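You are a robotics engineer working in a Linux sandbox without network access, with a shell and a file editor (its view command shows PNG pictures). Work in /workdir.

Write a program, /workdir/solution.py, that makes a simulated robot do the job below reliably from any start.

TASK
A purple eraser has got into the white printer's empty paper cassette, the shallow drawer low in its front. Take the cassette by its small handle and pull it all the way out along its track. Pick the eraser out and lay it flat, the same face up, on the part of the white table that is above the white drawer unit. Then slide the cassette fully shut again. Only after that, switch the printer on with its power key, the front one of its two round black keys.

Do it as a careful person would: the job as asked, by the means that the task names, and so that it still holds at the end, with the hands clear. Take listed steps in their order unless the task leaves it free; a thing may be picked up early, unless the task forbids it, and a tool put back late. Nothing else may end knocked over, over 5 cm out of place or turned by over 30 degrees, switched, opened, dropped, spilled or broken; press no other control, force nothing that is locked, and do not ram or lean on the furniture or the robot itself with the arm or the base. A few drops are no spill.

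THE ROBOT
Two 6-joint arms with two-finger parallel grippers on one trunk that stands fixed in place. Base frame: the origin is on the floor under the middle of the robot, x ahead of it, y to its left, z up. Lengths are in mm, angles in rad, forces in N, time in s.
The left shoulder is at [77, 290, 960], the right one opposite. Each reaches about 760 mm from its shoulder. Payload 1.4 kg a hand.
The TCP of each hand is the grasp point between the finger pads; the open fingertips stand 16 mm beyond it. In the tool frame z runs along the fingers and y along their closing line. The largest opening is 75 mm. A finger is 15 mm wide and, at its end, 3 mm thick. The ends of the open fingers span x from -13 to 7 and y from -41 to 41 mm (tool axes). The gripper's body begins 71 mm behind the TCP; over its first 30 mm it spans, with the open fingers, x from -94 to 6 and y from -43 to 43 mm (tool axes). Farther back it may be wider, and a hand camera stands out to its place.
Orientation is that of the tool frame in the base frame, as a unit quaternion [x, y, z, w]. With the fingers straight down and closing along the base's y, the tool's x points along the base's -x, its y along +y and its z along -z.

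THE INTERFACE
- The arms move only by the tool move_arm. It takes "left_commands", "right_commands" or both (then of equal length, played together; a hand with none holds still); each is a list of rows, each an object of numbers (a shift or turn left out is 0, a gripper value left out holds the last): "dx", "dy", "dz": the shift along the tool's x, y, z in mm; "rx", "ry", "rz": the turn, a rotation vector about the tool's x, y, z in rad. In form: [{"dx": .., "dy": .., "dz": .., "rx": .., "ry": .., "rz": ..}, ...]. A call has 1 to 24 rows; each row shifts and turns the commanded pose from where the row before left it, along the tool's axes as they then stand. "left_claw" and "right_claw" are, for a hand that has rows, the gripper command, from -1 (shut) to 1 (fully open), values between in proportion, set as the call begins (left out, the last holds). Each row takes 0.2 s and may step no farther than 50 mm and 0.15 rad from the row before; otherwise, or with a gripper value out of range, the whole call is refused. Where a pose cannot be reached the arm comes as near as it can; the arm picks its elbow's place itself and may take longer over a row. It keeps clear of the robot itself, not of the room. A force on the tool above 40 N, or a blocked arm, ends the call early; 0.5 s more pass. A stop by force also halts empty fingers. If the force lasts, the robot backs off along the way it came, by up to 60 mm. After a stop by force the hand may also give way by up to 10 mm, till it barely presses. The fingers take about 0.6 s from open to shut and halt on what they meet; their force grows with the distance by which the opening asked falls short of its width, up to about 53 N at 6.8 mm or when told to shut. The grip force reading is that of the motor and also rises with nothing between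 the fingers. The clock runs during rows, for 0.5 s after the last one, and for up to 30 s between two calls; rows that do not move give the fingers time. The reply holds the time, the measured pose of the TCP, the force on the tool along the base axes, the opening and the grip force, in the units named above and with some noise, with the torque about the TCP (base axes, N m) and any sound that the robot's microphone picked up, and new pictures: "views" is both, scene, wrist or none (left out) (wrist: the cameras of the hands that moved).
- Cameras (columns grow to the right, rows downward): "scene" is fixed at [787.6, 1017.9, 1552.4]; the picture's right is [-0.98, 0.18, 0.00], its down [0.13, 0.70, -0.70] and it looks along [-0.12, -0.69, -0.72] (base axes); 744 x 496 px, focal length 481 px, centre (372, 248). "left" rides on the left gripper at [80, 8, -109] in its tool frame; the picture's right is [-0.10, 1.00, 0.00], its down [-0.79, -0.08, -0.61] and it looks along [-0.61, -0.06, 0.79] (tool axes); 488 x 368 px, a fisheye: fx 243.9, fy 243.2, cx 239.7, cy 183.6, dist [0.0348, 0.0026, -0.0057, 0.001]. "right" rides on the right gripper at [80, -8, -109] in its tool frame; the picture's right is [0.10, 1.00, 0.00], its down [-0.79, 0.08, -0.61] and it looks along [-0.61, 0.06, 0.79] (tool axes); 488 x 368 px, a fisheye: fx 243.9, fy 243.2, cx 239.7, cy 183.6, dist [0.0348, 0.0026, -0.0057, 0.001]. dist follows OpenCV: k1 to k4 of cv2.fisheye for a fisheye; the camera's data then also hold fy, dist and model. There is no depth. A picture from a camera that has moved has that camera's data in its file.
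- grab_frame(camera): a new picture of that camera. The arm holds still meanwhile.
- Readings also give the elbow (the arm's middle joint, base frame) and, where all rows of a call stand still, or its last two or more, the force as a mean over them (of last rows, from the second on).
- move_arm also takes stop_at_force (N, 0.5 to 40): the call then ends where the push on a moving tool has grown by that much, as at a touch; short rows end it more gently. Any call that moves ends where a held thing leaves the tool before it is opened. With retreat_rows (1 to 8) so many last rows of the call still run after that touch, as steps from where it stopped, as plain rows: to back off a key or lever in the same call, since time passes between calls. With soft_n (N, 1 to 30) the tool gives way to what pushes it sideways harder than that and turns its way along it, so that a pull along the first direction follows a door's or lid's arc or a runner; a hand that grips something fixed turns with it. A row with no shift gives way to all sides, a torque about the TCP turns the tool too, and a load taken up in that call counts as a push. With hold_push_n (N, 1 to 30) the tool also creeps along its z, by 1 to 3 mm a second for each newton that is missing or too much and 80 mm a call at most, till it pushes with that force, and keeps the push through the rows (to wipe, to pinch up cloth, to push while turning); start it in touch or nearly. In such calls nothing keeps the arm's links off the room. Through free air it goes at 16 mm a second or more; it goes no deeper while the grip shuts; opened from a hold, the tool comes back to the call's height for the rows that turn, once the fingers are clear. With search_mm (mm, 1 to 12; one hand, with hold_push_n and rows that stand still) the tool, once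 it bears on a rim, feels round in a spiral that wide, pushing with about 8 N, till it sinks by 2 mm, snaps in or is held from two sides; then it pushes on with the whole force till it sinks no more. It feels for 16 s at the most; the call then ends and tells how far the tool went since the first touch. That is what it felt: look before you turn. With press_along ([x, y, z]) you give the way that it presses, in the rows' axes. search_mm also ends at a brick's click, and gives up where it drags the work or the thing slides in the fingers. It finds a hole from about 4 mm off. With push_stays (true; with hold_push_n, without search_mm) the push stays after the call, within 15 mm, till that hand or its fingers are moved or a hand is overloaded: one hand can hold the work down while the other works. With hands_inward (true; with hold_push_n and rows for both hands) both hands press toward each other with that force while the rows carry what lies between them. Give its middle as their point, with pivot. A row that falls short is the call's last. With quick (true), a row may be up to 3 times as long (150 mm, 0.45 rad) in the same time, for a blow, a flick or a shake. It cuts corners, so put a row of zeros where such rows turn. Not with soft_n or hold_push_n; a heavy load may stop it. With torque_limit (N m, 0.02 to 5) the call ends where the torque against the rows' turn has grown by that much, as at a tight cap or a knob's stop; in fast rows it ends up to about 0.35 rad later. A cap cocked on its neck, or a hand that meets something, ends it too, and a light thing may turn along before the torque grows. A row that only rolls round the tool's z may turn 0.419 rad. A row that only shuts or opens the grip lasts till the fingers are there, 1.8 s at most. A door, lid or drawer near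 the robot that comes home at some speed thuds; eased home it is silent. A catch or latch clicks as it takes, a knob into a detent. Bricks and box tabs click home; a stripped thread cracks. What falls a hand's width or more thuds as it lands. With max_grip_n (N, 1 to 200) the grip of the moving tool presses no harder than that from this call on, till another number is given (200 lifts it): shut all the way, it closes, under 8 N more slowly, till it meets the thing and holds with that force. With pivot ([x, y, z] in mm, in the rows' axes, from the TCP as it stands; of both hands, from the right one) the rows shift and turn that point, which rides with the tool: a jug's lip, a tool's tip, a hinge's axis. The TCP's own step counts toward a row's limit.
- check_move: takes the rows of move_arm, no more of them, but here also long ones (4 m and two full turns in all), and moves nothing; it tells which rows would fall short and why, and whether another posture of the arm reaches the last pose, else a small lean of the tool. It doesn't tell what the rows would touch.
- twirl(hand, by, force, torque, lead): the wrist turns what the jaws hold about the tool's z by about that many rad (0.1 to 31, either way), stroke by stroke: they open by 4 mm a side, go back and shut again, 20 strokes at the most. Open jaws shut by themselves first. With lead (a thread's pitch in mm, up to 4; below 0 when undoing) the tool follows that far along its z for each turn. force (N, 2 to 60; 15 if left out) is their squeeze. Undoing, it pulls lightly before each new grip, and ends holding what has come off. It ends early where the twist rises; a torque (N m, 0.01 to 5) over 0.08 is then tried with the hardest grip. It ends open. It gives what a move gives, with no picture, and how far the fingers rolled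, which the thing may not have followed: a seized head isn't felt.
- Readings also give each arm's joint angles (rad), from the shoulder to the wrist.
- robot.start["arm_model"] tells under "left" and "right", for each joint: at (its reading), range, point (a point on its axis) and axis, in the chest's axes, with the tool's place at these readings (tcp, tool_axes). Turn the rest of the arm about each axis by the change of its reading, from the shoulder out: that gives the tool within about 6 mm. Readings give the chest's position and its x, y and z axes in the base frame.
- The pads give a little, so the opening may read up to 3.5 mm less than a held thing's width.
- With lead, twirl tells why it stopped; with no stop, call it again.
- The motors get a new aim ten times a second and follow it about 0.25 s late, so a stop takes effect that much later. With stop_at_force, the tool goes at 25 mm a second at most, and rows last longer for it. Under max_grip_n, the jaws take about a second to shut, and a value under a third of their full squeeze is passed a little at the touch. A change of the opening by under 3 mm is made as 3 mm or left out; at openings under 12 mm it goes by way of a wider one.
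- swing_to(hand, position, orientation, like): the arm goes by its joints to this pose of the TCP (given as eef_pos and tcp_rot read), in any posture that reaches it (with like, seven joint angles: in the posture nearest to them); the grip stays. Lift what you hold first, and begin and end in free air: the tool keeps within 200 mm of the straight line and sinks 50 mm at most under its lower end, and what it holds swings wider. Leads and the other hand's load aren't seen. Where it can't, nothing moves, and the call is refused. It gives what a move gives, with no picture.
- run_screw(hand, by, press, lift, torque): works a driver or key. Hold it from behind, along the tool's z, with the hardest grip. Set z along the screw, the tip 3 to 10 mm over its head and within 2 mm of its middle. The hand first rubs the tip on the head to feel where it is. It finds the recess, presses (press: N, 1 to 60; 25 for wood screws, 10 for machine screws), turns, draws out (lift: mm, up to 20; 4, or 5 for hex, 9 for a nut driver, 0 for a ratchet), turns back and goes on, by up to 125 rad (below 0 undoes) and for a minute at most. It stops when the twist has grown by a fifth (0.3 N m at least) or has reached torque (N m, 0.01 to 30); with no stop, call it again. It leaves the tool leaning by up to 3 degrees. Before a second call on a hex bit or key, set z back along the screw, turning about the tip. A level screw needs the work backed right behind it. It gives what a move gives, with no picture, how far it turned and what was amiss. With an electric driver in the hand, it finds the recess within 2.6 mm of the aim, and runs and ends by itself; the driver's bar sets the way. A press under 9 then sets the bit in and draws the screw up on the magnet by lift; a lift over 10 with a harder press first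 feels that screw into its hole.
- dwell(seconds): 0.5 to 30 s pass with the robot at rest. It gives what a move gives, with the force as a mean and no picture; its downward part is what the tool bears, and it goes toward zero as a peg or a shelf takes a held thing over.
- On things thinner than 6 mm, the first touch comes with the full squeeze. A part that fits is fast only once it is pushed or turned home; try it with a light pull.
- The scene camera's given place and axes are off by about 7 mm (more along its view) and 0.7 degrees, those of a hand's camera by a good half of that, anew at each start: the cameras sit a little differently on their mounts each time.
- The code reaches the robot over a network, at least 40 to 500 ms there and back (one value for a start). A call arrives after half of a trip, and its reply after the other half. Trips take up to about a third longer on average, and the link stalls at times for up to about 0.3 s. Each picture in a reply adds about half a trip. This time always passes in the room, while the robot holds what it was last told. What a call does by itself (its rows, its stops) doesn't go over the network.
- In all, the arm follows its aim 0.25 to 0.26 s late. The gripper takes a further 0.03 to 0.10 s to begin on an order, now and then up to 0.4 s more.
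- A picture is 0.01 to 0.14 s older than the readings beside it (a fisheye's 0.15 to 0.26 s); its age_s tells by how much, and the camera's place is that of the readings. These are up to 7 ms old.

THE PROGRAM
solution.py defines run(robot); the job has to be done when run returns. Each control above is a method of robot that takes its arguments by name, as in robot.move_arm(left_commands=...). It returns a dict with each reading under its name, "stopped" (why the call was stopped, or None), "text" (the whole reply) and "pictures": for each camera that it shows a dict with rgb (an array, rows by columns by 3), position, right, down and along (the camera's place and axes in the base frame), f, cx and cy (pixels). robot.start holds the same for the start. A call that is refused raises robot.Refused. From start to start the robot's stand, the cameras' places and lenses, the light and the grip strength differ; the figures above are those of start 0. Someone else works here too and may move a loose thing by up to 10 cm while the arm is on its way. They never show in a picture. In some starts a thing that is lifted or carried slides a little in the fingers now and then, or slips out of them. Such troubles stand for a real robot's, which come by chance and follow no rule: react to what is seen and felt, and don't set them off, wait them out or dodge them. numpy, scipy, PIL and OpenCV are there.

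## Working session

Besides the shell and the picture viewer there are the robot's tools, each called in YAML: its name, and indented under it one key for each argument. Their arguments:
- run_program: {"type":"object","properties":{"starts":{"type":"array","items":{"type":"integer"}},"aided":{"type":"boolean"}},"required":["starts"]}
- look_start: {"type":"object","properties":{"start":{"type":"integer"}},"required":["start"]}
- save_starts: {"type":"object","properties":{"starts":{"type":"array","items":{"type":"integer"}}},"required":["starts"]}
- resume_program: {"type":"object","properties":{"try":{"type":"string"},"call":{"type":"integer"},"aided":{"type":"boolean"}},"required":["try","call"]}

Start 0 reads:
t: 0.0
left_eef_pos: [306.5, 131.2, 975.9]
left_tcp_rot: [0.001, 1.0, 0.007, -0.003]
left_contact_force: [-0.2, -0.3, 0.3]
left_ft_torque: [0.02, -0.03, 0.0]
left_gripper_width: 75.1
left_grip_force: 0.1
left_joint angles: [0.531, 0.255, 0.0, 1.555, 1.344, 1.58, 0.531]
left_elbow: [135.0, 256.0, 1214.9]
right_eef_pos: [300.3, -142.4, 976.3]
right_tcp_rot: [-0.001, 1.0, 0.004, 0.0]
right_contact_force: [-0.9, -0.3, 0.3]
right_ft_torque: [0.04, 0.01, 0.04]
right_gripper_width: 75.1
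right_grip_force: 0.0
right_joint angles: [0.503, 0.199, 0.0, 1.621, 1.318, 1.562, 0.499]
right_elbow: [123.1, -264.9, 1218.9]
chest position: [0.2, -0.1, 960.0]
chest axes: [[1.0, -0.0002, 0.0], [0.0002, 1.0, 0.0], [0.0, 0.0, 1.0]]
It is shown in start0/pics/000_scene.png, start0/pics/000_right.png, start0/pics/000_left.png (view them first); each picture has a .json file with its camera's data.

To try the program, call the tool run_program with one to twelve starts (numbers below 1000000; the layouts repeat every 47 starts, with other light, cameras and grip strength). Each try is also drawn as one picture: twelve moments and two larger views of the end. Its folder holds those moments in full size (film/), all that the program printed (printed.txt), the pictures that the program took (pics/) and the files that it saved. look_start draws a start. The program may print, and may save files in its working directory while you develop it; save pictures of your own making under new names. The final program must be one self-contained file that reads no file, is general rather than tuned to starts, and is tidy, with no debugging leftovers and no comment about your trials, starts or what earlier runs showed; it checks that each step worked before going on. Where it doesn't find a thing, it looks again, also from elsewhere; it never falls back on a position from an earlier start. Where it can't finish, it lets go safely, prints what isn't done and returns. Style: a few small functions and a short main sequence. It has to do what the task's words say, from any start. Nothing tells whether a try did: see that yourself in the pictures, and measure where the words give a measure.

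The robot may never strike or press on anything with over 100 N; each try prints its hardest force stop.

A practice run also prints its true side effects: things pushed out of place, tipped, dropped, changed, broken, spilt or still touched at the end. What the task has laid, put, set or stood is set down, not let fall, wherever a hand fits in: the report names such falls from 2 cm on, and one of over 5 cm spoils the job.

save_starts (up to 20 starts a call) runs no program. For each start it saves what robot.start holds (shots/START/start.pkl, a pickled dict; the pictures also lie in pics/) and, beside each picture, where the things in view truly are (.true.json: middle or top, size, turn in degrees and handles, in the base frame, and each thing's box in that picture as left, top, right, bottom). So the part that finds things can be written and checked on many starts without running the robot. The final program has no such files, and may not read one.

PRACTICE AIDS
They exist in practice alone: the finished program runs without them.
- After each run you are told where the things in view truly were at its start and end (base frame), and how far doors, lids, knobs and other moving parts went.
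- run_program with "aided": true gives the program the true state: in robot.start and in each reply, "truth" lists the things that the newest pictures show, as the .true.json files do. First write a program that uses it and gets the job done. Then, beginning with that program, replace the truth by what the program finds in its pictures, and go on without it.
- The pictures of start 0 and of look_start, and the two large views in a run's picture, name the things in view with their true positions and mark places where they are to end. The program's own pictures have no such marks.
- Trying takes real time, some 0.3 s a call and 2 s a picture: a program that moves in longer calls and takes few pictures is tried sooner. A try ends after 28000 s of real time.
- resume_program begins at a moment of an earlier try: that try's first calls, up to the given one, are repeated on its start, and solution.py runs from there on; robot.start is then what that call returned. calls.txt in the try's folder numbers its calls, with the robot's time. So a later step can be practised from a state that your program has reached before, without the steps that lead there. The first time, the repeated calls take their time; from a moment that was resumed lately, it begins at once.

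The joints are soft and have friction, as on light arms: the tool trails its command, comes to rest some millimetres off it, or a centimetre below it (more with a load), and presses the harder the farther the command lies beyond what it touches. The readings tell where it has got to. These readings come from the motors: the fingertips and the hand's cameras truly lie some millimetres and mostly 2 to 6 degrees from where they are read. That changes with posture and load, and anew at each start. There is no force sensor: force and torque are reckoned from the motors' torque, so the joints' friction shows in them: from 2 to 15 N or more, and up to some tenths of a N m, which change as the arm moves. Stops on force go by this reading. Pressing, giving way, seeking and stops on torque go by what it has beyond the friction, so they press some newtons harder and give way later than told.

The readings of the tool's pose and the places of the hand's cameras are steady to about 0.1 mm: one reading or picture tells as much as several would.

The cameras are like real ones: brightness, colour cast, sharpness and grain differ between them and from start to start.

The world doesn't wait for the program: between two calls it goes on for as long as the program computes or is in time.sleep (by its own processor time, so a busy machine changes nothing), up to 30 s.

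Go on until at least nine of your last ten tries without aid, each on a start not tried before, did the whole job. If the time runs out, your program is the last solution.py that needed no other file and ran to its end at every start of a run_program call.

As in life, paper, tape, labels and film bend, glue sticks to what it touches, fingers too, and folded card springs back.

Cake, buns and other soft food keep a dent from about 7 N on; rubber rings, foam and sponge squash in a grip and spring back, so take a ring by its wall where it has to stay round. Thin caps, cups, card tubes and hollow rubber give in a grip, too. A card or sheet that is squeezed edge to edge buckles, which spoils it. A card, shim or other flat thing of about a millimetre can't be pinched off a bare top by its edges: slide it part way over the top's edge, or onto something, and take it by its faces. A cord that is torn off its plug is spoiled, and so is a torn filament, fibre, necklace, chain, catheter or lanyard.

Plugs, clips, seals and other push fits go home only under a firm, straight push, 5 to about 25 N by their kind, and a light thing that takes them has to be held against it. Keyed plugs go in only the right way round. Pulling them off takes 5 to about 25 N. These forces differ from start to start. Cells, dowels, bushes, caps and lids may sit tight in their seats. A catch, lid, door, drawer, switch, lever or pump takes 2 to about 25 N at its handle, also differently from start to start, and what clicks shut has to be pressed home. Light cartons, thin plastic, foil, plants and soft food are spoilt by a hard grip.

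```bash
cd /workdir; ls -laR . | head -50; cat start0/pics/*.json; nproc; free -g; python3 -c "import cv2, scipy, numpy; print(cv2.__version__, scipy.__version__, numpy.__version__)"; python3 --version; pip list 2>/dev/null
```

```text
.:
total 16
drwxr-xr-x  4 agent agent 4096 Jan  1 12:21 .
drwxr-xr-x 22 root  root  4096 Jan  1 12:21 ..
drwxr-xr-x  2 agent agent 4096 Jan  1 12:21 pics
drwxr-xr-x  3 agent agent 4096 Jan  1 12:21 start0

./pics:
total 8
drwxr-xr-x 2 agent agent 4096 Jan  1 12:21 .
drwxr-xr-x 4 agent agent 4096 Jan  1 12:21 ..

./start0:
total 12
drwxr-xr-x 3 agent agent 4096 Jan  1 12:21 .
drwxr-xr-x 4 agent agent 4096 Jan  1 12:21 ..
drwxr-xr-x 2 agent agent 4096 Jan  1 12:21 pics

./start0/pics:
total 976
drwxr-xr-x 2 agent agent   4096 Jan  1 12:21 .
drwxr-xr-x 3 agent agent   4096 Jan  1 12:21 ..
-rw-r--r-- 1 agent agent    272 Jan  1  1970 000_left.json
-rw-r--r-- 1 agent agent 225852 Jan  1  1970 000_left.png
-rw-r--r-- 1 agent agent    269 Jan  1  1970 000_right.json
-rw-r--r-- 1 agent agent 258216 Jan  1  1970 000_right.png
-rw-r--r-- 1 agent agent    196 Jan  1  1970 000_scene.json
-rw-r--r-- 1 agent agent 485501 Jan  1  1970 000_scene.png
{"position": [226.8, 137.3, 1086.9], "right": [0.0982, 0.9951, 0.0128], "down": [0.7894, -0.0856, 0.6079], "along": [0.6061, -0.0496, -0.7939], "f": 243.9, "cx": 239.7, "cy": 183.6, "fy": 243.2, "dist": [0.0348, 0.0026, -0.0057, 0.001], "model": "fisheye", "age_s": 0.197}{"position": [220.0, -150.9, 1085.5], "right": [-0.1004, 0.9949, 0.0082], "down": [0.7865, 0.0744, 0.6132], "along": [0.6094, 0.068, -0.79], "f": 243.9, "cx": 239.7, "cy": 183.6, "fy": 243.2, "dist": [0.0348, 0.0026, -0.0057, 0.001], "model": "fisheye", "age_s": 0.177}{"position": [787.6, 1017.9, 1552.4], "right": [-0.984, 0.1782, 0.0], "down":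 [0.1276, 0.7049, -0.6977], "along": [-0.1243, -0.6865, -0.7164], "f": 480.6, "cx": 372.0, "cy": 248.0, "age_s": 0.087}2
               total        used        free      shared  buff/cache   available
Mem:               3           0           3           0           0           3
Swap:              0           0           0
4.12.0 1.16.1 2.3.5
Python 3.13.15
```

View /workdir/start0/pics/000_scene.png

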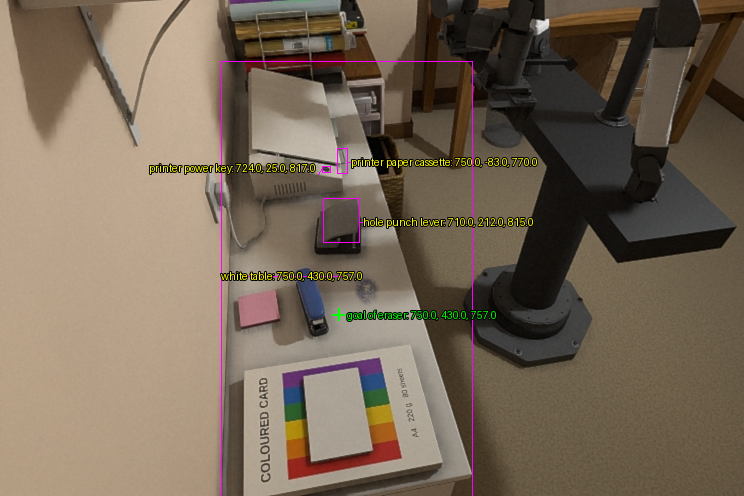

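View /workdir/start0/pics/000_left.png

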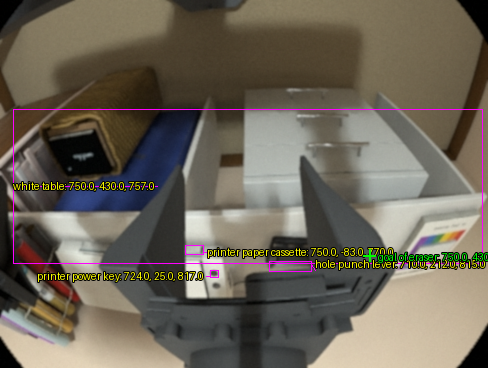

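View /workdir/start0/pics/000_right.png

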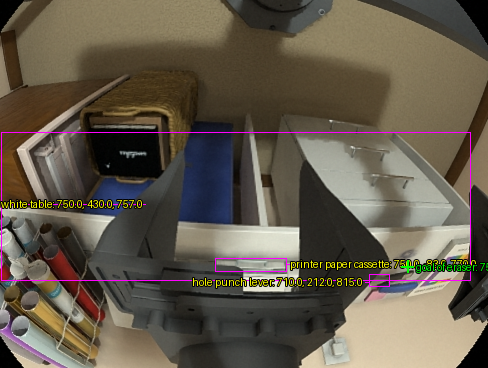

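save_starts:
  starts: [0,1,2,3,4,5,6,7,8,9,10,11,12,13,14,15,16,17,18,19]

```text
shots/0: start.pkl, pics/000_scene.true.json, pics/000_right.true.json, pics/000_left.true.json
shots/1: start.pkl, pics/000_scene.true.json, pics/000_right.true.json, pics/000_left.true.json
shots/2: start.pkl, pics/000_scene.true.json, pics/000_right.true.json, pics/000_left.true.json
shots/3: start.pkl, pics/000_scene.true.json, pics/000_right.true.json, pics/000_left.true.json
shots/4: start.pkl, pics/000_scene.true.json, pics/000_right.true.json, pics/000_left.true.json
shots/5: start.pkl, pics/000_scene.true.json, pics/000_right.true.json, pics/000_left.true.json
shots/6: start.pkl, pics/000_scene.true.json, pics/000_right.true.json, pics/000_left.true.json
shots/7: start.pkl, pics/000_scene.true.json, pics/000_right.true.json, pics/000_left.true.json
shots/8: start.pkl, pics/000_scene.true.json, pics/000_right.true.json, pics/000_left.true.json
shots/9: start.pkl, pics/000_scene.true.json, pics/000_right.true.json, pics/000_left.true.json
shots/10: start.pkl, pics/000_scene.true.json, pics/000_right.true.json, pics/000_left.true.json
shots/11: start.pkl, pics/000_scene.true.json, pics/000_right.true.json, pics/000_left.true.json
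shots/12: start.pkl, pics/000_scene.true.json, pics/000_right.true.json, pics/000_left.true.json
shots/13: start.pkl, pics/000_scene.true.json, pics/000_right.true.json, pics/000_left.true.json
shots/14: start.pkl, pics/000_scene.true.json, pics/000_right.true.json, pics/000_left.true.json
shots/15: start.pkl, pics/000_scene.true.json, pics/000_right.true.json, pics/000_left.true.json
shots/16: start.pkl, pics/000_scene.true.json, pics/000_right.true.json, pics/000_left.true.json
shots/17: start.pkl, pics/000_scene.true.json, pics/000_right.true.json, pics/000_left.true.json
shots/18: start.pkl, pics/000_scene.true.json, pics/000_right.true.json, pics/000_left.true.json
shots/19: start.pkl, pics/000_scene.true.json, pics/000_right.true.json, pics/000_left.true.json
```

look_start:
  start: 1

```text
t: 0.0
left_eef_pos: [310.2, 126.9, 976.1]
left_tcp_rot: [0.0, 1.0, 0.003, 0.002]
left_contact_force: [0.2, -0.5, 0.1]
left_ft_torque: [-0.04, -0.02, 0.0]
left_gripper_width: 75.0
left_grip_force: 0.1
left_joint angles: [0.534, 0.264, 0.0, 1.541, 1.335, 1.578, 0.536]
left_elbow: [135.9, 255.0, 1215.1]
right_eef_pos: [293.1, -158.1, 976.1]
right_tcp_rot: [-0.001, 1.0, 0.004, -0.001]
right_contact_force: [-0.6, -0.1, 0.5]
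right_ft_torque: [0.03, 0.01, 0.03]
right_gripper_width: 75.0
right_grip_force: 0.0
right_joint angles: [0.469, 0.147, 0.0, 1.684, 1.309, 1.562, 0.468]
right_elbow: [112.0, -273.0, 1221.0]
chest position: [-0.1, 0.0, 959.9]
chest axes: [[1.0, -0.0002, 0.0], [0.0002, 1.0, 0.0], [0.0, 0.0, 1.0]]
pictures: runs/002_start1/pics/000_scene.png, runs/002_start1/pics/000_right.png, runs/002_start1/pics/000_left.png
```

```bash
cd /workdir; cat shots/0/pics/000_scene.true.json; echo; cat shots/1/pics/000_scene.true.json; echo; cat shots/0/pics/000_left.true.json; python3 -c "
import pickle
d=pickle.load(open('shots/0/start.pkl','rb'))
for k,v in d.items():
    if k=='pictures':
        for c,p in v.items(): print(c,{a:(b.shape if hasattr(b,'shape') and a=='rgb' else b) for a,b in p.items()})
    else: print(k,repr(v))
"
```

```text
{"time_s": 0.0, "things": [{"name": "printer paper cassette", "centre": [750.0, -83.0, 770.0], "handles": [[666.0, -83.0, 776.0]], "moves": "slides", "axis": [-1.0, 0.0, 0.0], "now": 0.0, "shut_open": [0.0, 125.0], "box": [337, 148, 347, 173]}, {"name": "white table", "top": [750.0, 430.0, 757.0], "size": [600.0, 280.0], "yaw": -90.0, "box": [221, 61, 472, 496]}, {"name": "printer power key", "centre": [724.0, 25.0, 817.0], "handles": [[724.0, 25.0, 819.0]], "moves": "slides", "axis": [0.33, 0.0, -0.94], "now": -0.0, "shut_open": [0.0, 2.0], "box": [322, 166, 330, 172]}, {"name": "hole punch lever", "centre": [710.0, 212.0, 815.0], "handles": [[684.0, 216.0, 829.0]], "moves": "turns", "axis": [-0.17, -0.98, 0.0], "pivot": [748.0, 205.0, 791.0], "now": -0.0, "shut_open": [0.0, 16.0], "box": [323, 198, 359, 242]}]}
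{"time_s": 0.0, "things": [{"name": "printer paper cassette", "centre": [700.0, -83.0, 770.0], "handles": [[616.0, -83.0, 776.0]], "moves": "slides", "axis": [-1.0, 0.0, 0.0], "now": 0.0, "shut_open": [0.0, 125.0], "box": [377, 162, 411, 197]}, {"name": "white table", "top": [700.0, 430.0, 757.0], "size": [600.0, 280.0], "yaw": -90.0, "box": [3, 104, 513, 496]}, {"name": "printer power key", "centre": [674.0, 25.0, 817.0], "handles": [[674.0, 25.0, 819.0]], "moves": "slides", "axis": [0.33, 0.0, -0.94], "now": -0.0, "shut_open": [0.0, 2.0], "box": [355, 176, 364, 183]}, {"name": "hole punch lever", "centre": [660.0, 212.0, 815.0], "handles": [[634.0, 216.0, 829.0]], "moves": "turns", "axis": [-0.17, -0.98, 0.0], "pivot": [698.0, 205.0, 791.0], "now": -0.0, "shut_open": [0.0, 16.0], "box": [288, 209, 347, 238]}, {"name": "roll end cap", "centre": [532.0, -502.0, 908.0], "size": [46.0, 46.0, 36.0], "yaw": -90.0, "tilt": 90, "foot_top_z": [885.0, 931.0]}, {"name": "hole punch", "centre": [670.0, 210.0, 776.0], "size": [115.0, 105.0, 38.0], "yaw": -100.0, "tilt": 0, "foot_top_z": [757.0, 795.0], "box": [282, 211, 350, 263]}, {"name": "printer print key", "centre": [714.0, 25.0, 831.0], "handles": [[714.0, 25.0, 833.0]], "moves": "slides", "axis": [0.33, 0.0, -0.94], "now": -0.0, "shut_open": [0.0, 2.0], "box": [341, 166, 349, 173]}]}
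{"time_s": 0.0, "things": [{"name": "printer paper cassette", "centre": [750.0, -83.0, 770.0], "handles": [[666.0, -83.0, 776.0]], "moves": "slides", "axis": [-1.0, 0.0, 0.0], "now": 0.0, "shut_open": [0.0, 125.0], "box": [185, 245, 203, 254]}, {"name": "white table", "top": [750.0, 430.0, 757.0], "size": [600.0, 280.0], "yaw": -90.0, "box": [13, 109, 482, 263]}, {"name": "printer power key", "centre": [724.0, 25.0, 817.0], "handles": [[724.0, 25.0, 819.0]], "moves": "slides", "axis": [0.33, 0.0, -0.94], "now": -0.0, "shut_open": [0.0, 2.0], "box": [210, 270, 218, 277]}, {"name": "hole punch lever", "centre": [710.0, 212.0, 815.0], "handles": [[684.0, 216.0, 829.0]], "moves": "turns", "axis": [-0.17, -0.98, 0.0], "pivot": [748.0, 205.0, 791.0], "now": -0.0, "shut_open": [0.0, 16.0], "box": [269, 261, 311, 271]}]}stopped None
text 't: 0.0\nleft_eef_pos: [306.5, 131.2, 975.9]\nleft_tcp_rot: [0.001, 1.0, 0.007, -0.003]\nleft_contact_force: [-0.2, -0.3, 0.3]\nleft_ft_torque: [0.02, -0.03, 0.0]\nleft_gripper_width: 75.1\nleft_grip_force: 0.1\nleft_joint angles: [0.531, 0.255, 0.0, 1.555, 1.344, 1.58, 0.531]\nleft_elbow: [135.0, 256.0, 1214.9]\nright_eef_pos: [300.3, -142.4, 976.3]\nright_tcp_rot: [-0.001, 1.0, 0.004, 0.0]\nright_contact_force: [-0.9, -0.3, 0.3]\nright_ft_torque: [0.04, 0.01, 0.04]\nright_gripper_width: 75.1\nright_grip_force: 0.0\nright_joint angles: [0.503, 0.199, 0.0, 1.621, 1.318, 1.562, 0.499]\nright_elbow: [123.1, -264.9, 1218.9]\nchest position: [0.2, -0.1, 960.0]\nchest axes: [[1.0, -0.0002, 0.0], [0.0002, 1.0, 0.0], [0.0, 0.0, 1.0]]'
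t 0.0
left_eef_pos [306.5, 131.2, 975.9]
left_tcp_rot [0.001, 1.0, 0.007, -0.003]
left_contact_force [-0.2, -0.3, 0.3]
left_ft_torque [0.02, -0.03, 0.0]
left_gripper_width 75.1
left_grip_force 0.1
left_joint angles [0.531, 0.255, 0.0, 1.555, 1.344, 1.58, 0.531]
left_elbow [135.0, 256.0, 1214.9]
right_eef_pos [300.3, -142.4, 976.3]
right_tcp_rot [-0.001, 1.0, 0.004, 0.0]
right_contact_force [-0.9, -0.3, 0.3]
right_ft_torque [0.04, 0.01, 0.04]
right_gripper_width 75.1
right_grip_force 0.0
right_joint angles [0.503, 0.199, 0.0, 1.621, 1.318, 1.562, 0.499]
right_elbow [123.1, -264.9, 1218.9]
chest position [0.2, -0.1, 960.0]
chest axes [[1.0, -0.0002, 0.0], [0.0002, 1.0, 0.0], [0.0, 0.0, 1.0]]
scene {'position': array([ 787.6, 1017.9, 1552.4]), 'right': array([-0.984 ,  0.1782,  0.    ]), 'down': array([ 0.1276,  0.7049, -0.6977]), 'along': array([-0.1243, -0.6865, -0.7164]), 'f': 480.6, 'cx': 372.0, 'cy': 248.0, 'age_s': 0.087, 'rgb': (496, 744, 3)}
right {'position': array([ 220. , -150.9, 1085.5]), 'right': array([-0.1004,  0.9949,  0.0082]), 'down': array([0.7865, 0.0744, 0.6132]), 'along': array([ 0.6094,  0.068 , -0.79  ]), 'f': 243.9, 'cx': 239.7, 'cy': 183.6, 'fy': 243.2, 'dist': array([ 0.0348,  0.0026, -0.0057,  0.001 ]), 'model': 'fisheye', 'age_s': 0.177, 'rgb': (368, 488, 3)}
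left {'position': array([ 226.8,  137.3, 1086.9]), 'right': array([0.0982, 0.9951, 0.0128]), 'down': array([ 0.7894, -0.0856,  0.6079]), 'along': array([ 0.6061, -0.0496, -0.7939]), 'f': 243.9, 'cx': 239.7, 'cy': 183.6, 'fy': 243.2, 'dist': array([ 0.0348,  0.0026, -0.0057,  0.001 ]), 'model': 'fisheye', 'age_s': 0.197, 'rgb': (368, 488, 3)}
arm_model {'left': {'at': [0.5311, 0.25464, 0.0, 1.55491, 1.34338, 1.58022, 0.53023], 'range': [[-2.58309, 3.01942], [-1.53589, 2.05949], [0.0, 0.0], [0.03491, 3.05433], [-1.53589, 1.53589], [0.03491, 3.10669], [-2.05949, 2.05949]], 'point': [[60.0, 300.0, -40.9], [77.2, 289.8, 0.0], [77.2, 289.8, 0.0], [134.6, 256.2, 255.5], [352.1, 128.4, 255.8], [385.4, 108.8, 181.4], [351.2, 129.3, 146.5]], 'axis': [[0.0, 0.0, -1.0], [0.5065, 0.8623, 0.0], [0.0, 0.0, 0.0], [0.5065, 0.8623, 0.0], [0.5065, 0.8623, 0.0], [0.8622, -0.5064, -0.0114], [0.005, -0.0139, 0.9999]], 'slides': [False, False, False, False, False, False, False], 'tcp': [306.5, 131.2, 15.8], 'tool_axes': [[-1.0, 0.0009, 0.005], [0.0009, 0.9999, 0.0139], [-0.005, 0.0139, -0.9999]]}, 'right': {'at': [0.50231, 0.19879, 0.0, 1.62106, 1.31807, 1.56259, 0.49986], 'range': [[-2.58309, 3.01942], [-1.53589, 2.05949], [0.0, 0.0], [0.03491, 3.05433], [-1.53589, 1.53589], [0.03491, 3.10669], [-2.05949, 2.05949]], 'point': [[60.0, -300.0, -40.9], [77.5, -290.4, 0.0], [77.5, -290.4, 0.0], [123.2, -265.2, 258.8], [344.3, -143.8, 256.5], [379.2, -124.7, 182.7], [344.5, -143.4, 147.2]], 'axis': [[0.0, 0.0, 1.0], [-0.4814, 0.8765, 0.0], [0.0, 0.0, 0.0], [-0.4814, 0.8765, 0.0], [-0.4814, 0.8765, 0.0], [-0.8765, -0.4814, -0.0036], [-0.0008, 0.0089, -1.0]], 'slides': [False, False, False, False, False, False, False], 'tcp': [300.4, -142.3, 16.3], 'tool_axes': [[-1.0, -0.0024, 0.0008], [-0.0024, 1.0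, 0.0089], [-0.0008, 0.0089, -1.0]]}}
```

View /workdir/runs/002_start1/pics/000_scene.png

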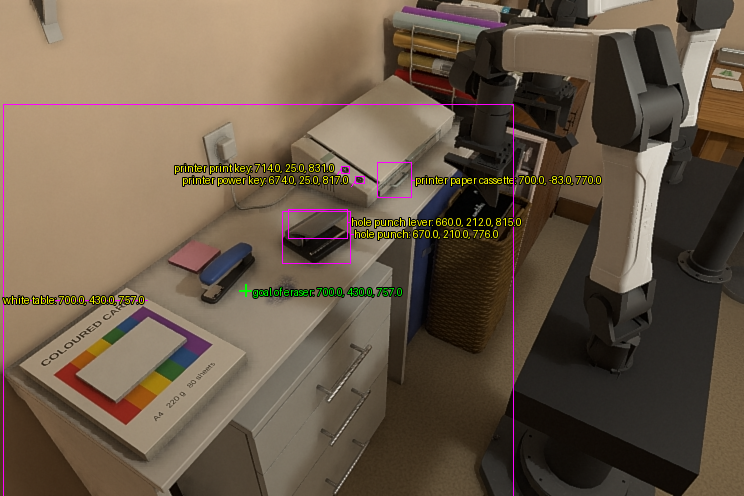

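save_starts:
  starts: [20,21,22,23,24,25,26,27,28,29,30,31,32,33,34,35,36,37,38,39]

```text
shots/20: start.pkl, pics/000_scene.true.json, pics/000_right.true.json, pics/000_left.true.json
shots/21: start.pkl, pics/000_scene.true.json, pics/000_right.true.json, pics/000_left.true.json
shots/22: start.pkl, pics/000_scene.true.json, pics/000_right.true.json, pics/000_left.true.json
shots/23: start.pkl, pics/000_scene.true.json, pics/000_right.true.json, pics/000_left.true.json
shots/24: start.pkl, pics/000_scene.true.json, pics/000_right.true.json, pics/000_left.true.json
shots/25: start.pkl, pics/000_scene.true.json, pics/000_right.true.json, pics/000_left.true.json
shots/26: start.pkl, pics/000_scene.true.json, pics/000_right.true.json, pics/000_left.true.json
shots/27: start.pkl, pics/000_scene.true.json, pics/000_right.true.json, pics/000_left.true.json
shots/28: start.pkl, pics/000_scene.true.json, pics/000_right.true.json, pics/000_left.true.json
shots/29: start.pkl, pics/000_scene.true.json, pics/000_right.true.json, pics/000_left.true.json
shots/30: start.pkl, pics/000_scene.true.json, pics/000_right.true.json, pics/000_left.true.json
shots/31: start.pkl, pics/000_scene.true.json, pics/000_right.true.json, pics/000_left.true.json
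shots/32: start.pkl, pics/000_scene.true.json, pics/000_right.true.json, pics/000_left.true.json
shots/33: start.pkl, pics/000_scene.true.json, pics/000_right.true.json, pics/000_left.true.json
shots/34: start.pkl, pics/000_scene.true.json, pics/000_right.true.json, pics/000_left.true.json
shots/35: start.pkl, pics/000_scene.true.json, pics/000_right.true.json, pics/000_left.true.json
shots/36: start.pkl, pics/000_scene.true.json, pics/000_right.true.json, pics/000_left.true.json
shots/37: start.pkl, pics/000_scene.true.json, pics/000_right.true.json, pics/000_left.true.json
shots/38: start.pkl, pics/000_scene.true.json, pics/000_right.true.json, pics/000_left.true.json
shots/39: start.pkl, pics/000_scene.true.json, pics/000_right.true.json, pics/000_left.true.json
```

```bash
cd /workdir; cat > tab.py <<'E'
import json,pickle,numpy as np
names=set()
for s in range(40):
    T={}
    for c in ['scene','left','right']:
        for t in json.load(open(f'shots/{s}/pics/000_{c}.true.json'))['things']:
            T[t['name']]=t; names.add(t['name'])
    d=pickle.load(open(f'shots/{s}/start.pkl','rb'))
    c=T.get('printer paper cassette',{}); k=T.get('printer power key',{}); w=T.get('white table',{}); h=T.get('hole punch lever',{})
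    p=d['pictures']['scene']
    print(s,c.get('handles'),c.get('axis'),c.get('shut_open'),k.get('handles'),w.get('top'),w.get('yaw'),h.get('centre'),'cam',p['position'],p['f'],p['rgb'].shape,d['chest position'])
print(names)
E
python3 tab.py
python3 - <<'E'
import pickle,numpy as np,cv2
for b in range(2):
    ims=[]
    for s in range(b*20,b*20+20):
        d=pickle.load(open(f'/workdir/shots/{s}/start.pkl','rb'))
        im=cv2.resize(d['pictures']['scene']['rgb'][...,::-1].copy(),(465,310),interpolation=cv2.INTER_AREA)
        cv2.putText(im,str(s),(5,25),0,0.8,(0,255,255),2)
        ims.append(im)
    cv2.imwrite(f'/workdir/pics/sheet{b}.png',np.vstack([np.hstack(ims[i:i+4]) for i in range(0,20,4)]))
E
```

```text
0 [[666.0, -83.0, 776.0]] [-1.0, 0.0, 0.0] [0.0, 125.0] [[724.0, 25.0, 819.0]] [750.0, 430.0, 757.0] -90.0 [710.0, 212.0, 815.0] cam [ 787.6 1017.9 1552.4] 480.6 (496, 744, 3) [0.2, -0.1, 960.0]
1 [[616.0, -83.0, 776.0]] [-1.0, 0.0, 0.0] [0.0, 125.0] [[674.0, 25.0, 819.0]] [700.0, 430.0, 757.0] -90.0 [660.0, 212.0, 815.0] cam [ 107.8  929.1 1490. ] 525.8 (496, 744, 3) [-0.1, 0.0, 959.9]
2 [[566.0, -133.0, 776.0]] [-1.0, 0.0, 0.0] [0.0, 125.0] [[624.0, -25.0, 819.0]] [650.0, 380.0, 757.0] -90.0 [610.0, 162.0, 815.0] cam [ 492.2  987.1 1468.5] 454.6 (496, 744, 3) [0.1, -0.2, 959.9]
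3 [[666.0, -133.0, 776.0]] [-1.0, 0.0, 0.0] [0.0, 125.0] [[724.0, -25.0, 819.0]] [750.0, 380.0, 757.0] -90.0 [710.0, 162.0, 815.0] cam [ 539.1 1039.  1491.3] 490.0 (496, 744, 3) [-0.0, -0.1, 960.1]
4 [[616.0, -133.0, 776.0]] [-1.0, 0.0, 0.0] [0.0, 125.0] [[674.0, -25.0, 819.0]] [700.0, 380.0, 757.0] -90.0 [660.0, 162.0, 815.0] cam [ 295.8  993.9 1438.4] 482.4 (496, 744, 3) [0.1, 0.1, 960.0]
5 [[666.0, -83.0, 776.0]] [-1.0, 0.0, 0.0] [0.0, 125.0] [[724.0, 25.0, 819.0]] [750.0, 430.0, 757.0] -90.0 [710.0, 212.0, 815.0] cam [ 781.2 1036.5 1533.4] 484.1 (496, 744, 3) [0.1, 0.2, 959.9]
6 [[616.0, -83.0, 776.0]] [-1.0, 0.0, 0.0] [0.0, 125.0] [[674.0, 25.0, 819.0]] [700.0, 430.0, 757.0] -90.0 [660.0, 212.0, 815.0] cam [ 209.8 1192.2 1814.8] 649.3 (496, 744, 3) [-0.1, -0.1, 960.0]
7 [[566.0, -133.0, 776.0]] [-1.0, 0.0, 0.0] [0.0, 125.0] [[624.0, -25.0, 819.0]] [650.0, 380.0, 757.0] -90.0 [610.0, 162.0, 815.0] cam [ 616.6 -497.1 1472.2] 681.4 (496, 744, 3) [0.1, -0.1, 960.1]
8 [[666.0, -133.0, 776.0]] [-1.0, 0.0, 0.0] [0.0, 125.0] [[724.0, -25.0, 819.0]] [750.0, 380.0, 757.0] -90.0 None cam [ 639.9 1004.5 1491. ] 469.0 (496, 744, 3) [0.0, -0.1, 960.1]
9 [[616.0, -133.0, 776.0]] [-1.0, 0.0, 0.0] [0.0, 125.0] [[674.0, -25.0, 819.0]] [700.0, 380.0, 757.0] -90.0 [660.0, 162.0, 815.0] cam [ 563.9 1005.3 1475.1] 466.3 (496, 744, 3) [0.1, -0.0, 960.1]
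10 [[666.0, -83.0, 776.0]] [-1.0, 0.0, 0.0] [0.0, 125.0] [[724.0, 25.0, 819.0]] [750.0, 430.0, 757.0] -90.0 None cam [ 755.2  883.  1670.3] 451.8 (496, 744, 3) [0.0, -0.0, 960.1]
11 [[616.0, -83.0, 776.0]] [-1.0, 0.0, 0.0] [0.0, 125.0] [[674.0, 25.0, 819.0]] [700.0, 430.0, 757.0] -90.0 None cam [  49.3  787.9 1566.2] 552.3 (496, 744, 3) [-0.0, 0.0, 959.9]
12 [[566.0, -133.0, 776.0]] [-1.0, 0.0, 0.0] [0.0, 125.0] [[624.0, -25.0, 819.0]] [650.0, 380.0, 757.0] -90.0 [610.0, 162.0, 815.0] cam [ 440.9 1010.5 1471.1] 469.6 (496, 744, 3) [0.0, -0.2, 960.1]
13 [[666.0, -133.0, 776.0]] [-1.0, 0.0, 0.0] [0.0, 125.0] [[724.0, -25.0, 819.0]] [750.0, 380.0, 757.0] -90.0 None cam [ 304.3 1037.2 1394.3] 520.9 (496, 744, 3) [0.1, -0.0, 959.9]
14 [[616.0, -133.0, 776.0]] [-1.0, 0.0, 0.0] [0.0, 125.0] [[674.0, -25.0, 819.0]] [700.0, 380.0, 757.0] -90.0 [660.0, 162.0, 815.0] cam [ 742.8 1105.1 1882.7] 627.8 (496, 744, 3) [-0.0, -0.0, 959.9]
15 [[666.0, -83.0, 776.0]] [-1.0, 0.0, 0.0] [0.0, 125.0] [[724.0, 25.0, 819.0]] [750.0, 430.0, 757.0] -90.0 [710.0, 212.0, 815.0] cam [ 106.1  802.1 1610.7] 553.6 (496, 744, 3) [-0.2, 0.1, 959.9]
16 [[616.0, -83.0, 776.0]] [-1.0, 0.0, 0.0] [0.0, 125.0] [[674.0, 25.0, 819.0]] [700.0, 430.0, 757.0] -90.0 [660.0, 212.0, 815.0] cam [ 397.8  952.9 1587.8] 449.9 (496, 744, 3) [0.0, -0.1, 959.9]
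17 [[566.0, -133.0, 776.0]] [-1.0, 0.0, 0.0] [0.0, 125.0] [[624.0, -25.0, 819.0]] [650.0, 380.0, 757.0] -90.0 [610.0, 162.0, 815.0] cam [ 520.5 1018.2 1462.7] 471.5 (496, 744, 3) [-0.2, 0.1, 959.7]
18 [[666.0, -133.0, 776.0]] [-1.0, 0.0, 0.0] [0.0, 125.0] [[724.0, -25.0, 819.0]] [750.0, 380.0, 757.0] -90.0 None cam [ 186.4  959.6 1416.3] 542.3 (496, 744, 3) [0.1, -0.1, 959.9]
19 [[616.0, -133.0, 776.0]] [-1.0, 0.0, 0.0] [0.0, 125.0] [[674.0, -25.0, 819.0]] [700.0, 380.0, 757.0] -90.0 [660.0, 162.0, 815.0] cam [ 511.4 1047.5 1453. ] 486.5 (496, 744, 3) [0.1, 0.2, 960.0]
20 [[666.0, -83.0, 776.0]] [-1.0, 0.0, 0.0] [0.0, 125.0] [[724.0, 25.0, 819.0]] [750.0, 430.0, 757.0] -90.0 [710.0, 212.0, 815.0] cam [ 790.4 1053.6 1540.8] 496.1 (496, 744, 3) [0.1, -0.1, 960.2]
21 [[616.0, -83.0, 776.0]] [-1.0, 0.0, 0.0] [0.0, 125.0] [[674.0, 25.0, 819.0]] [700.0, 430.0, 757.0] -90.0 [660.0, 212.0, 815.0] cam [  98.3  929.2 1480.1] 527.7 (496, 744, 3) [-0.1, -0.0, 960.1]
22 [[566.0, -133.0, 776.0]] [-1.0, 0.0, 0.0] [0.0, 125.0] [[624.0, -25.0, 819.0]] [650.0, 380.0, 757.0] -90.0 [610.0, 162.0, 815.0] cam [ 598.3 1174.3 1816.9] 628.7 (496, 744, 3) [-0.1, 0.2, 959.9]
23 [[666.0, -133.0, 776.0]] [-1.0, 0.0, 0.0] [0.0, 125.0] [[724.0, -25.0, 819.0]] [750.0, 380.0, 757.0] -90.0 None cam [ 779.6  943.8 1525.6] 461.0 (496, 744, 3) [-0.1, -0.1, 960.0]
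24 [[616.0, -133.0, 776.0]] [-1.0, 0.0, 0.0] [0.0, 125.0] [[674.0, -25.0, 819.0]] [700.0, 380.0, 757.0] -90.0 [660.0, 162.0, 815.0] cam [ 134.1  793.1 1568.6] 501.0 (496, 744, 3) [0.1, 0.0, 960.0]
25 [[666.0, -83.0, 776.0]] [-1.0, 0.0, 0.0] [0.0, 125.0] [[724.0, 25.0, 819.0]] [750.0, 430.0, 757.0] -90.0 [710.0, 212.0, 815.0] cam [ 681.3 1063.9 1520.9] 482.1 (496, 744, 3) [0.0, -0.0, 960.0]
26 [[616.0, -83.0, 776.0]] [-1.0, 0.0, 0.0] [0.0, 125.0] [[674.0, 25.0, 819.0]] [700.0, 430.0, 757.0] -90.0 [660.0, 212.0, 815.0] cam [ 291.1 1062.2 1387.1] 487.5 (496, 744, 3) [0.2, -0.1, 959.8]
27 [[566.0, -133.0, 776.0]] [-1.0, 0.0, 0.0] [0.0, 125.0] [[624.0, -25.0, 819.0]] [650.0, 380.0, 757.0] -90.0 [610.0, 162.0, 815.0] cam [ 339.3 -563.8 1898.1] 681.4 (496, 744, 3) [-0.0, 0.1, 959.9]
28 [[666.0, -133.0, 776.0]] [-1.0, 0.0, 0.0] [0.0, 125.0] [[724.0, -25.0, 819.0]] [750.0, 380.0, 757.0] -90.0 None cam [ 361.7  812.4 1662.9] 457.0 (496, 744, 3) [0.1, 0.0, 959.8]
29 [[616.0, -133.0, 776.0]] [-1.0, 0.0, 0.0] [0.0, 125.0] [[674.0, -25.0, 819.0]] [700.0, 380.0, 757.0] -90.0 [660.0, 162.0, 815.0] cam [ 678.2  961.5 1546.9] 466.3 (496, 744, 3) [0.0, 0.0, 959.9]
30 [[666.0, -83.0, 776.0]] [-1.0, 0.0, 0.0] [0.0, 125.0] [[724.0, 25.0, 819.0]] [750.0, 430.0, 757.0] -90.0 [710.0, 212.0, 815.0] cam [ 670.6 1070.1 1507.7] 482.3 (496, 744, 3) [0.1, -0.0, 960.0]
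31 [[616.0, -83.0, 776.0]] [-1.0, 0.0, 0.0] [0.0, 125.0] [[674.0, 25.0, 819.0]] [700.0, 430.0, 757.0] -90.0 [660.0, 212.0, 815.0] cam [ 622.3 -239.5 1699.7] 624.2 (496, 744, 3) [-0.0, -0.1, 960.0]
32 [[566.0, -133.0, 776.0]] [-1.0, 0.0, 0.0] [0.0, 125.0] [[624.0, -25.0, 819.0]] [650.0, 380.0, 757.0] -90.0 [610.0, 162.0, 815.0] cam [ 498.5 1003.6 1490.3] 467.7 (496, 744, 3) [-0.1, -0.0, 960.0]
33 [[666.0, -133.0, 776.0]] [-1.0, 0.0, 0.0] [0.0, 125.0] [[724.0, -25.0, 819.0]] [750.0, 380.0, 757.0] -90.0 None cam [ 671.2  931.6 1580.2] 454.7 (496, 744, 3) [-0.1, 0.1, 960.1]
34 [[616.0, -133.0, 776.0]] [-1.0, 0.0, 0.0] [0.0, 125.0] [[674.0, -25.0, 819.0]] [700.0, 380.0, 757.0] -90.0 [660.0, 162.0, 815.0] cam [ 382.8 1008.2 1460.3] 477.5 (496, 744, 3) [0.2, 0.2, 960.0]
35 [[566.0, -133.0, 776.0]] [-1.0, 0.0, 0.0] [0.0, 125.0] [[624.0, -25.0, 819.0]] [650.0, 380.0, 757.0] -90.0 [610.0, 162.0, 815.0] cam [ 708.3  944.6 1487.3] 460.2 (496, 744, 3) [0.0, 0.0, 959.9]
36 [[666.0, -133.0, 776.0]] [-1.0, 0.0, 0.0] [0.0, 125.0] [[724.0, -25.0, 819.0]] [750.0, 380.0, 757.0] -90.0 [710.0, 162.0, 815.0] cam [ 265.3 -619.4 1837.4] 681.4 (496, 744, 3) [0.1, 0.0, 960.1]
37 [[616.0, -133.0, 776.0]] [-1.0, 0.0, 0.0] [0.0, 125.0] [[674.0, -25.0, 819.0]] [700.0, 380.0, 757.0] -90.0 [660.0, 162.0, 815.0] cam [  63.2  756.4 1545.6] 541.3 (496, 744, 3) [0.0, -0.2, 960.0]
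38 [[616.0, -133.0, 776.0]] [-1.0, 0.0, 0.0] [0.0, 125.0] [[674.0, -25.0, 819.0]] [700.0, 380.0, 757.0] -90.0 [660.0, 162.0, 815.0] cam [ 342.1  910.7 1559.7] 454.3 (496, 744, 3) [0.2, 0.1, 960.1]
39 [[616.0, -133.0, 776.0]] [-1.0, 0.0, 0.0] [0.0, 125.0] [[674.0, -25.0, 819.0]] [700.0, 380.0, 757.0] -90.0 [660.0, 162.0, 815.0] cam [ 280.7  927.7 1556. ] 477.1 (496, 744, 3) [0.1, 0.2, 960.0]
{'printer paper cassette', 'printer lid', 'printer power key', 'hole punch', 'roll end cap', 'hole punch lever', 'transfer printer', 'printer print key', 'white table'}
```

View /workdir/pics/sheet0.png

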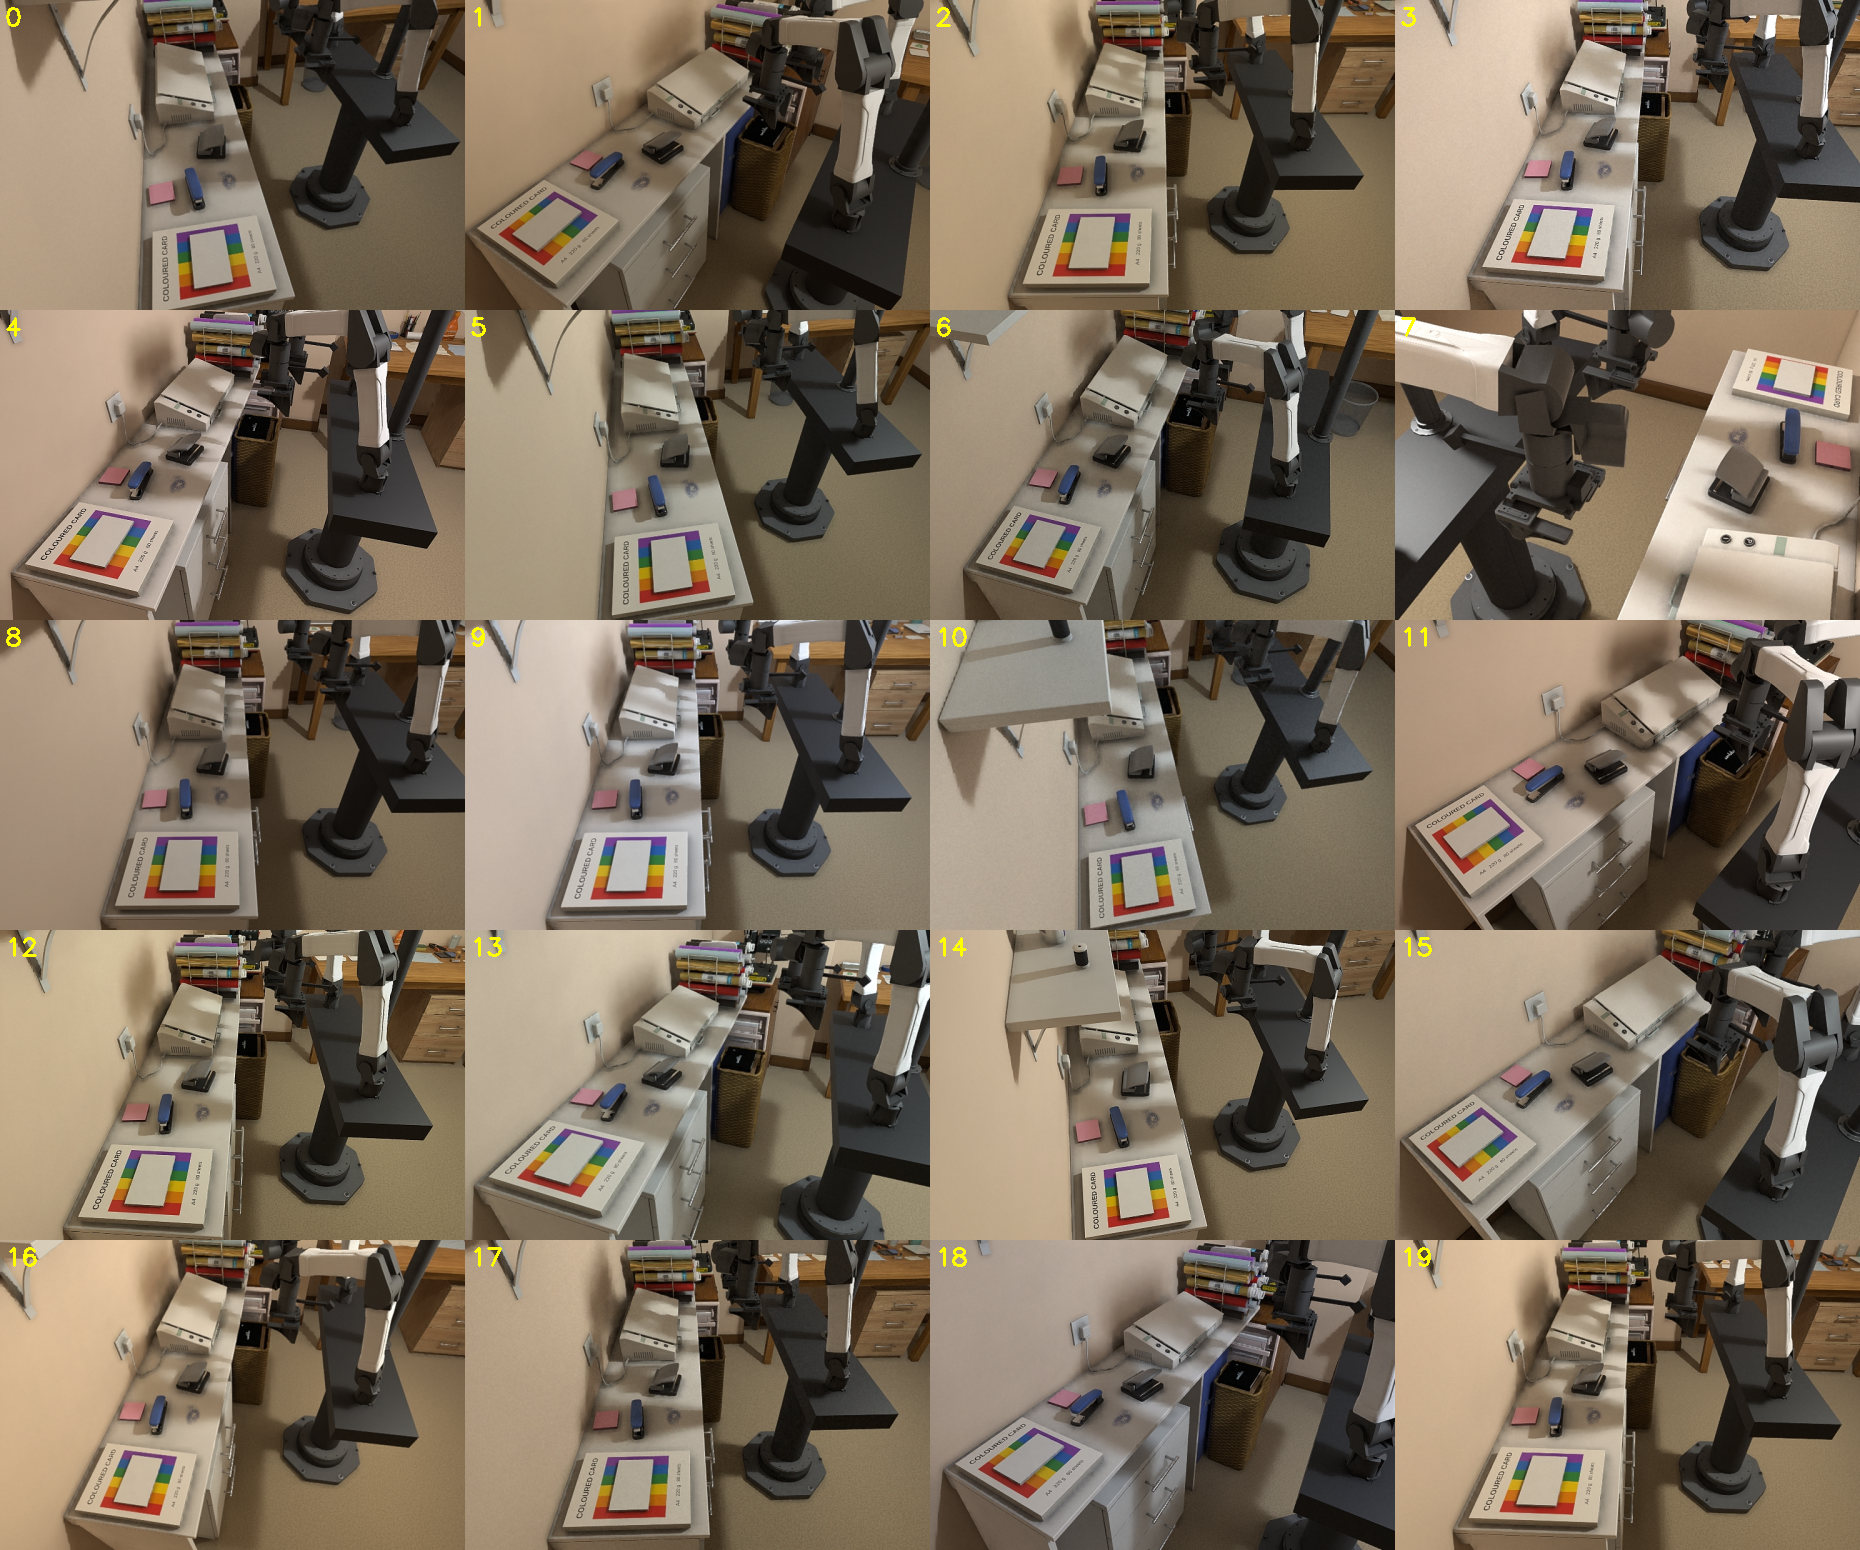

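```bash
cd /workdir; cat > solution.py <<'E'
import numpy as np, pickle
from scipy.spatial.transform import Rotation as Rot
DOWN = np.diag([-1.,1,-1])
def ori(pitch=0, yaw=0, roll=0):
    return Rot.from_euler('z',yaw,degrees=True).as_matrix() @ Rot.from_euler('y',-pitch,degrees=True).as_matrix() @ DOWN @ Rot.from_euler('z',roll,degrees=True).as_matrix()
class Arm:
    def __init__(s, robot, side):
        s.r=robot; s.side=side; s.last=robot.start
        s.p,s.R=s.read()
    def read(s):
        return np.array(s.last[s.side+'_eef_pos']), Rot.from_quat(s.last[s.side+'_tcp_rot']).as_matrix()
    def go(s,p,R,step=30,**kw):
        p=np.array(p,float)
        rv=Rot.from_matrix(s.R.T@R).as_rotvec()
        n=int(max(1,np.ceil(np.linalg.norm(p-s.p)/step),np.ceil(np.linalg.norm(rv)/0.12)))
        rows=[];Rc=s.R
        for i in range(n):
            d=Rc.T@(p-s.p)/n
            rows.append(dict(zip(['dx','dy','dz','rx','ry','rz'],map(float,[*d,*(rv/n)]))))
            Rc=Rc@Rot.from_rotvec(rv/n).as_matrix()
        for i in range(0,n,24):
            s.last=s.r.move_arm(**{s.side+'_commands':rows[i:i+24]},**kw)
        s.p,s.R=p,R
        q,Q=s.read()
        print(s.side,'cmd',p,'err',(q-p).round(1),np.degrees(Rot.from_matrix(Q@R.T).as_rotvec()).round(1),s.last['stopped'],s.last[s.side+'_contact_force'],s.last[s.side+'_joint angles'])
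        return s.last
def run(robot):
    T={t['name']:t for t in robot.start['truth']}
    H=np.array(T['printer paper cassette']['handles'][0])
    R=Arm(robot,'right');L=Arm(robot,'left')
    log=[]
    def shot(a):
        r=robot.grab_frame(camera=a.side); log.append(r); return r
    L.go([330,300,980],ori())
    for d,o in [([-200,0,200],(0,0,0)),([-150,0,150],(15,0,0)),([-100,0,100],(0,0,0)),([-80,0,50],(0,0,0)),([-80,0,50],(30,0,0)),([-60,0,25],(20,0,0)),([-50,0,120],(0,0,0)),([-50,60,150],(0,0,0)),([-60,0,100],(0,0,60)),([-60,0,100],(0,0,90)),([-60,0,100],(0,0,0)),([-60,0,100],(0,0,-60))]:
        r=R.go(H+d,ori(*o)); r=shot(R)
    print(r['text'])
    print(r.keys())
    R.go([330,-200,980],ori())
    for d,o in [([-200,450,200],(0,0,0)),([-100,450,150],(0,0,0)),([-100,150,150],(0,0,0))]:
        r=L.go(H+d,ori(*o)); r=shot(L)
    pickle.dump(log,open('log.pkl','wb'))
E
```

```text
(no output)
```

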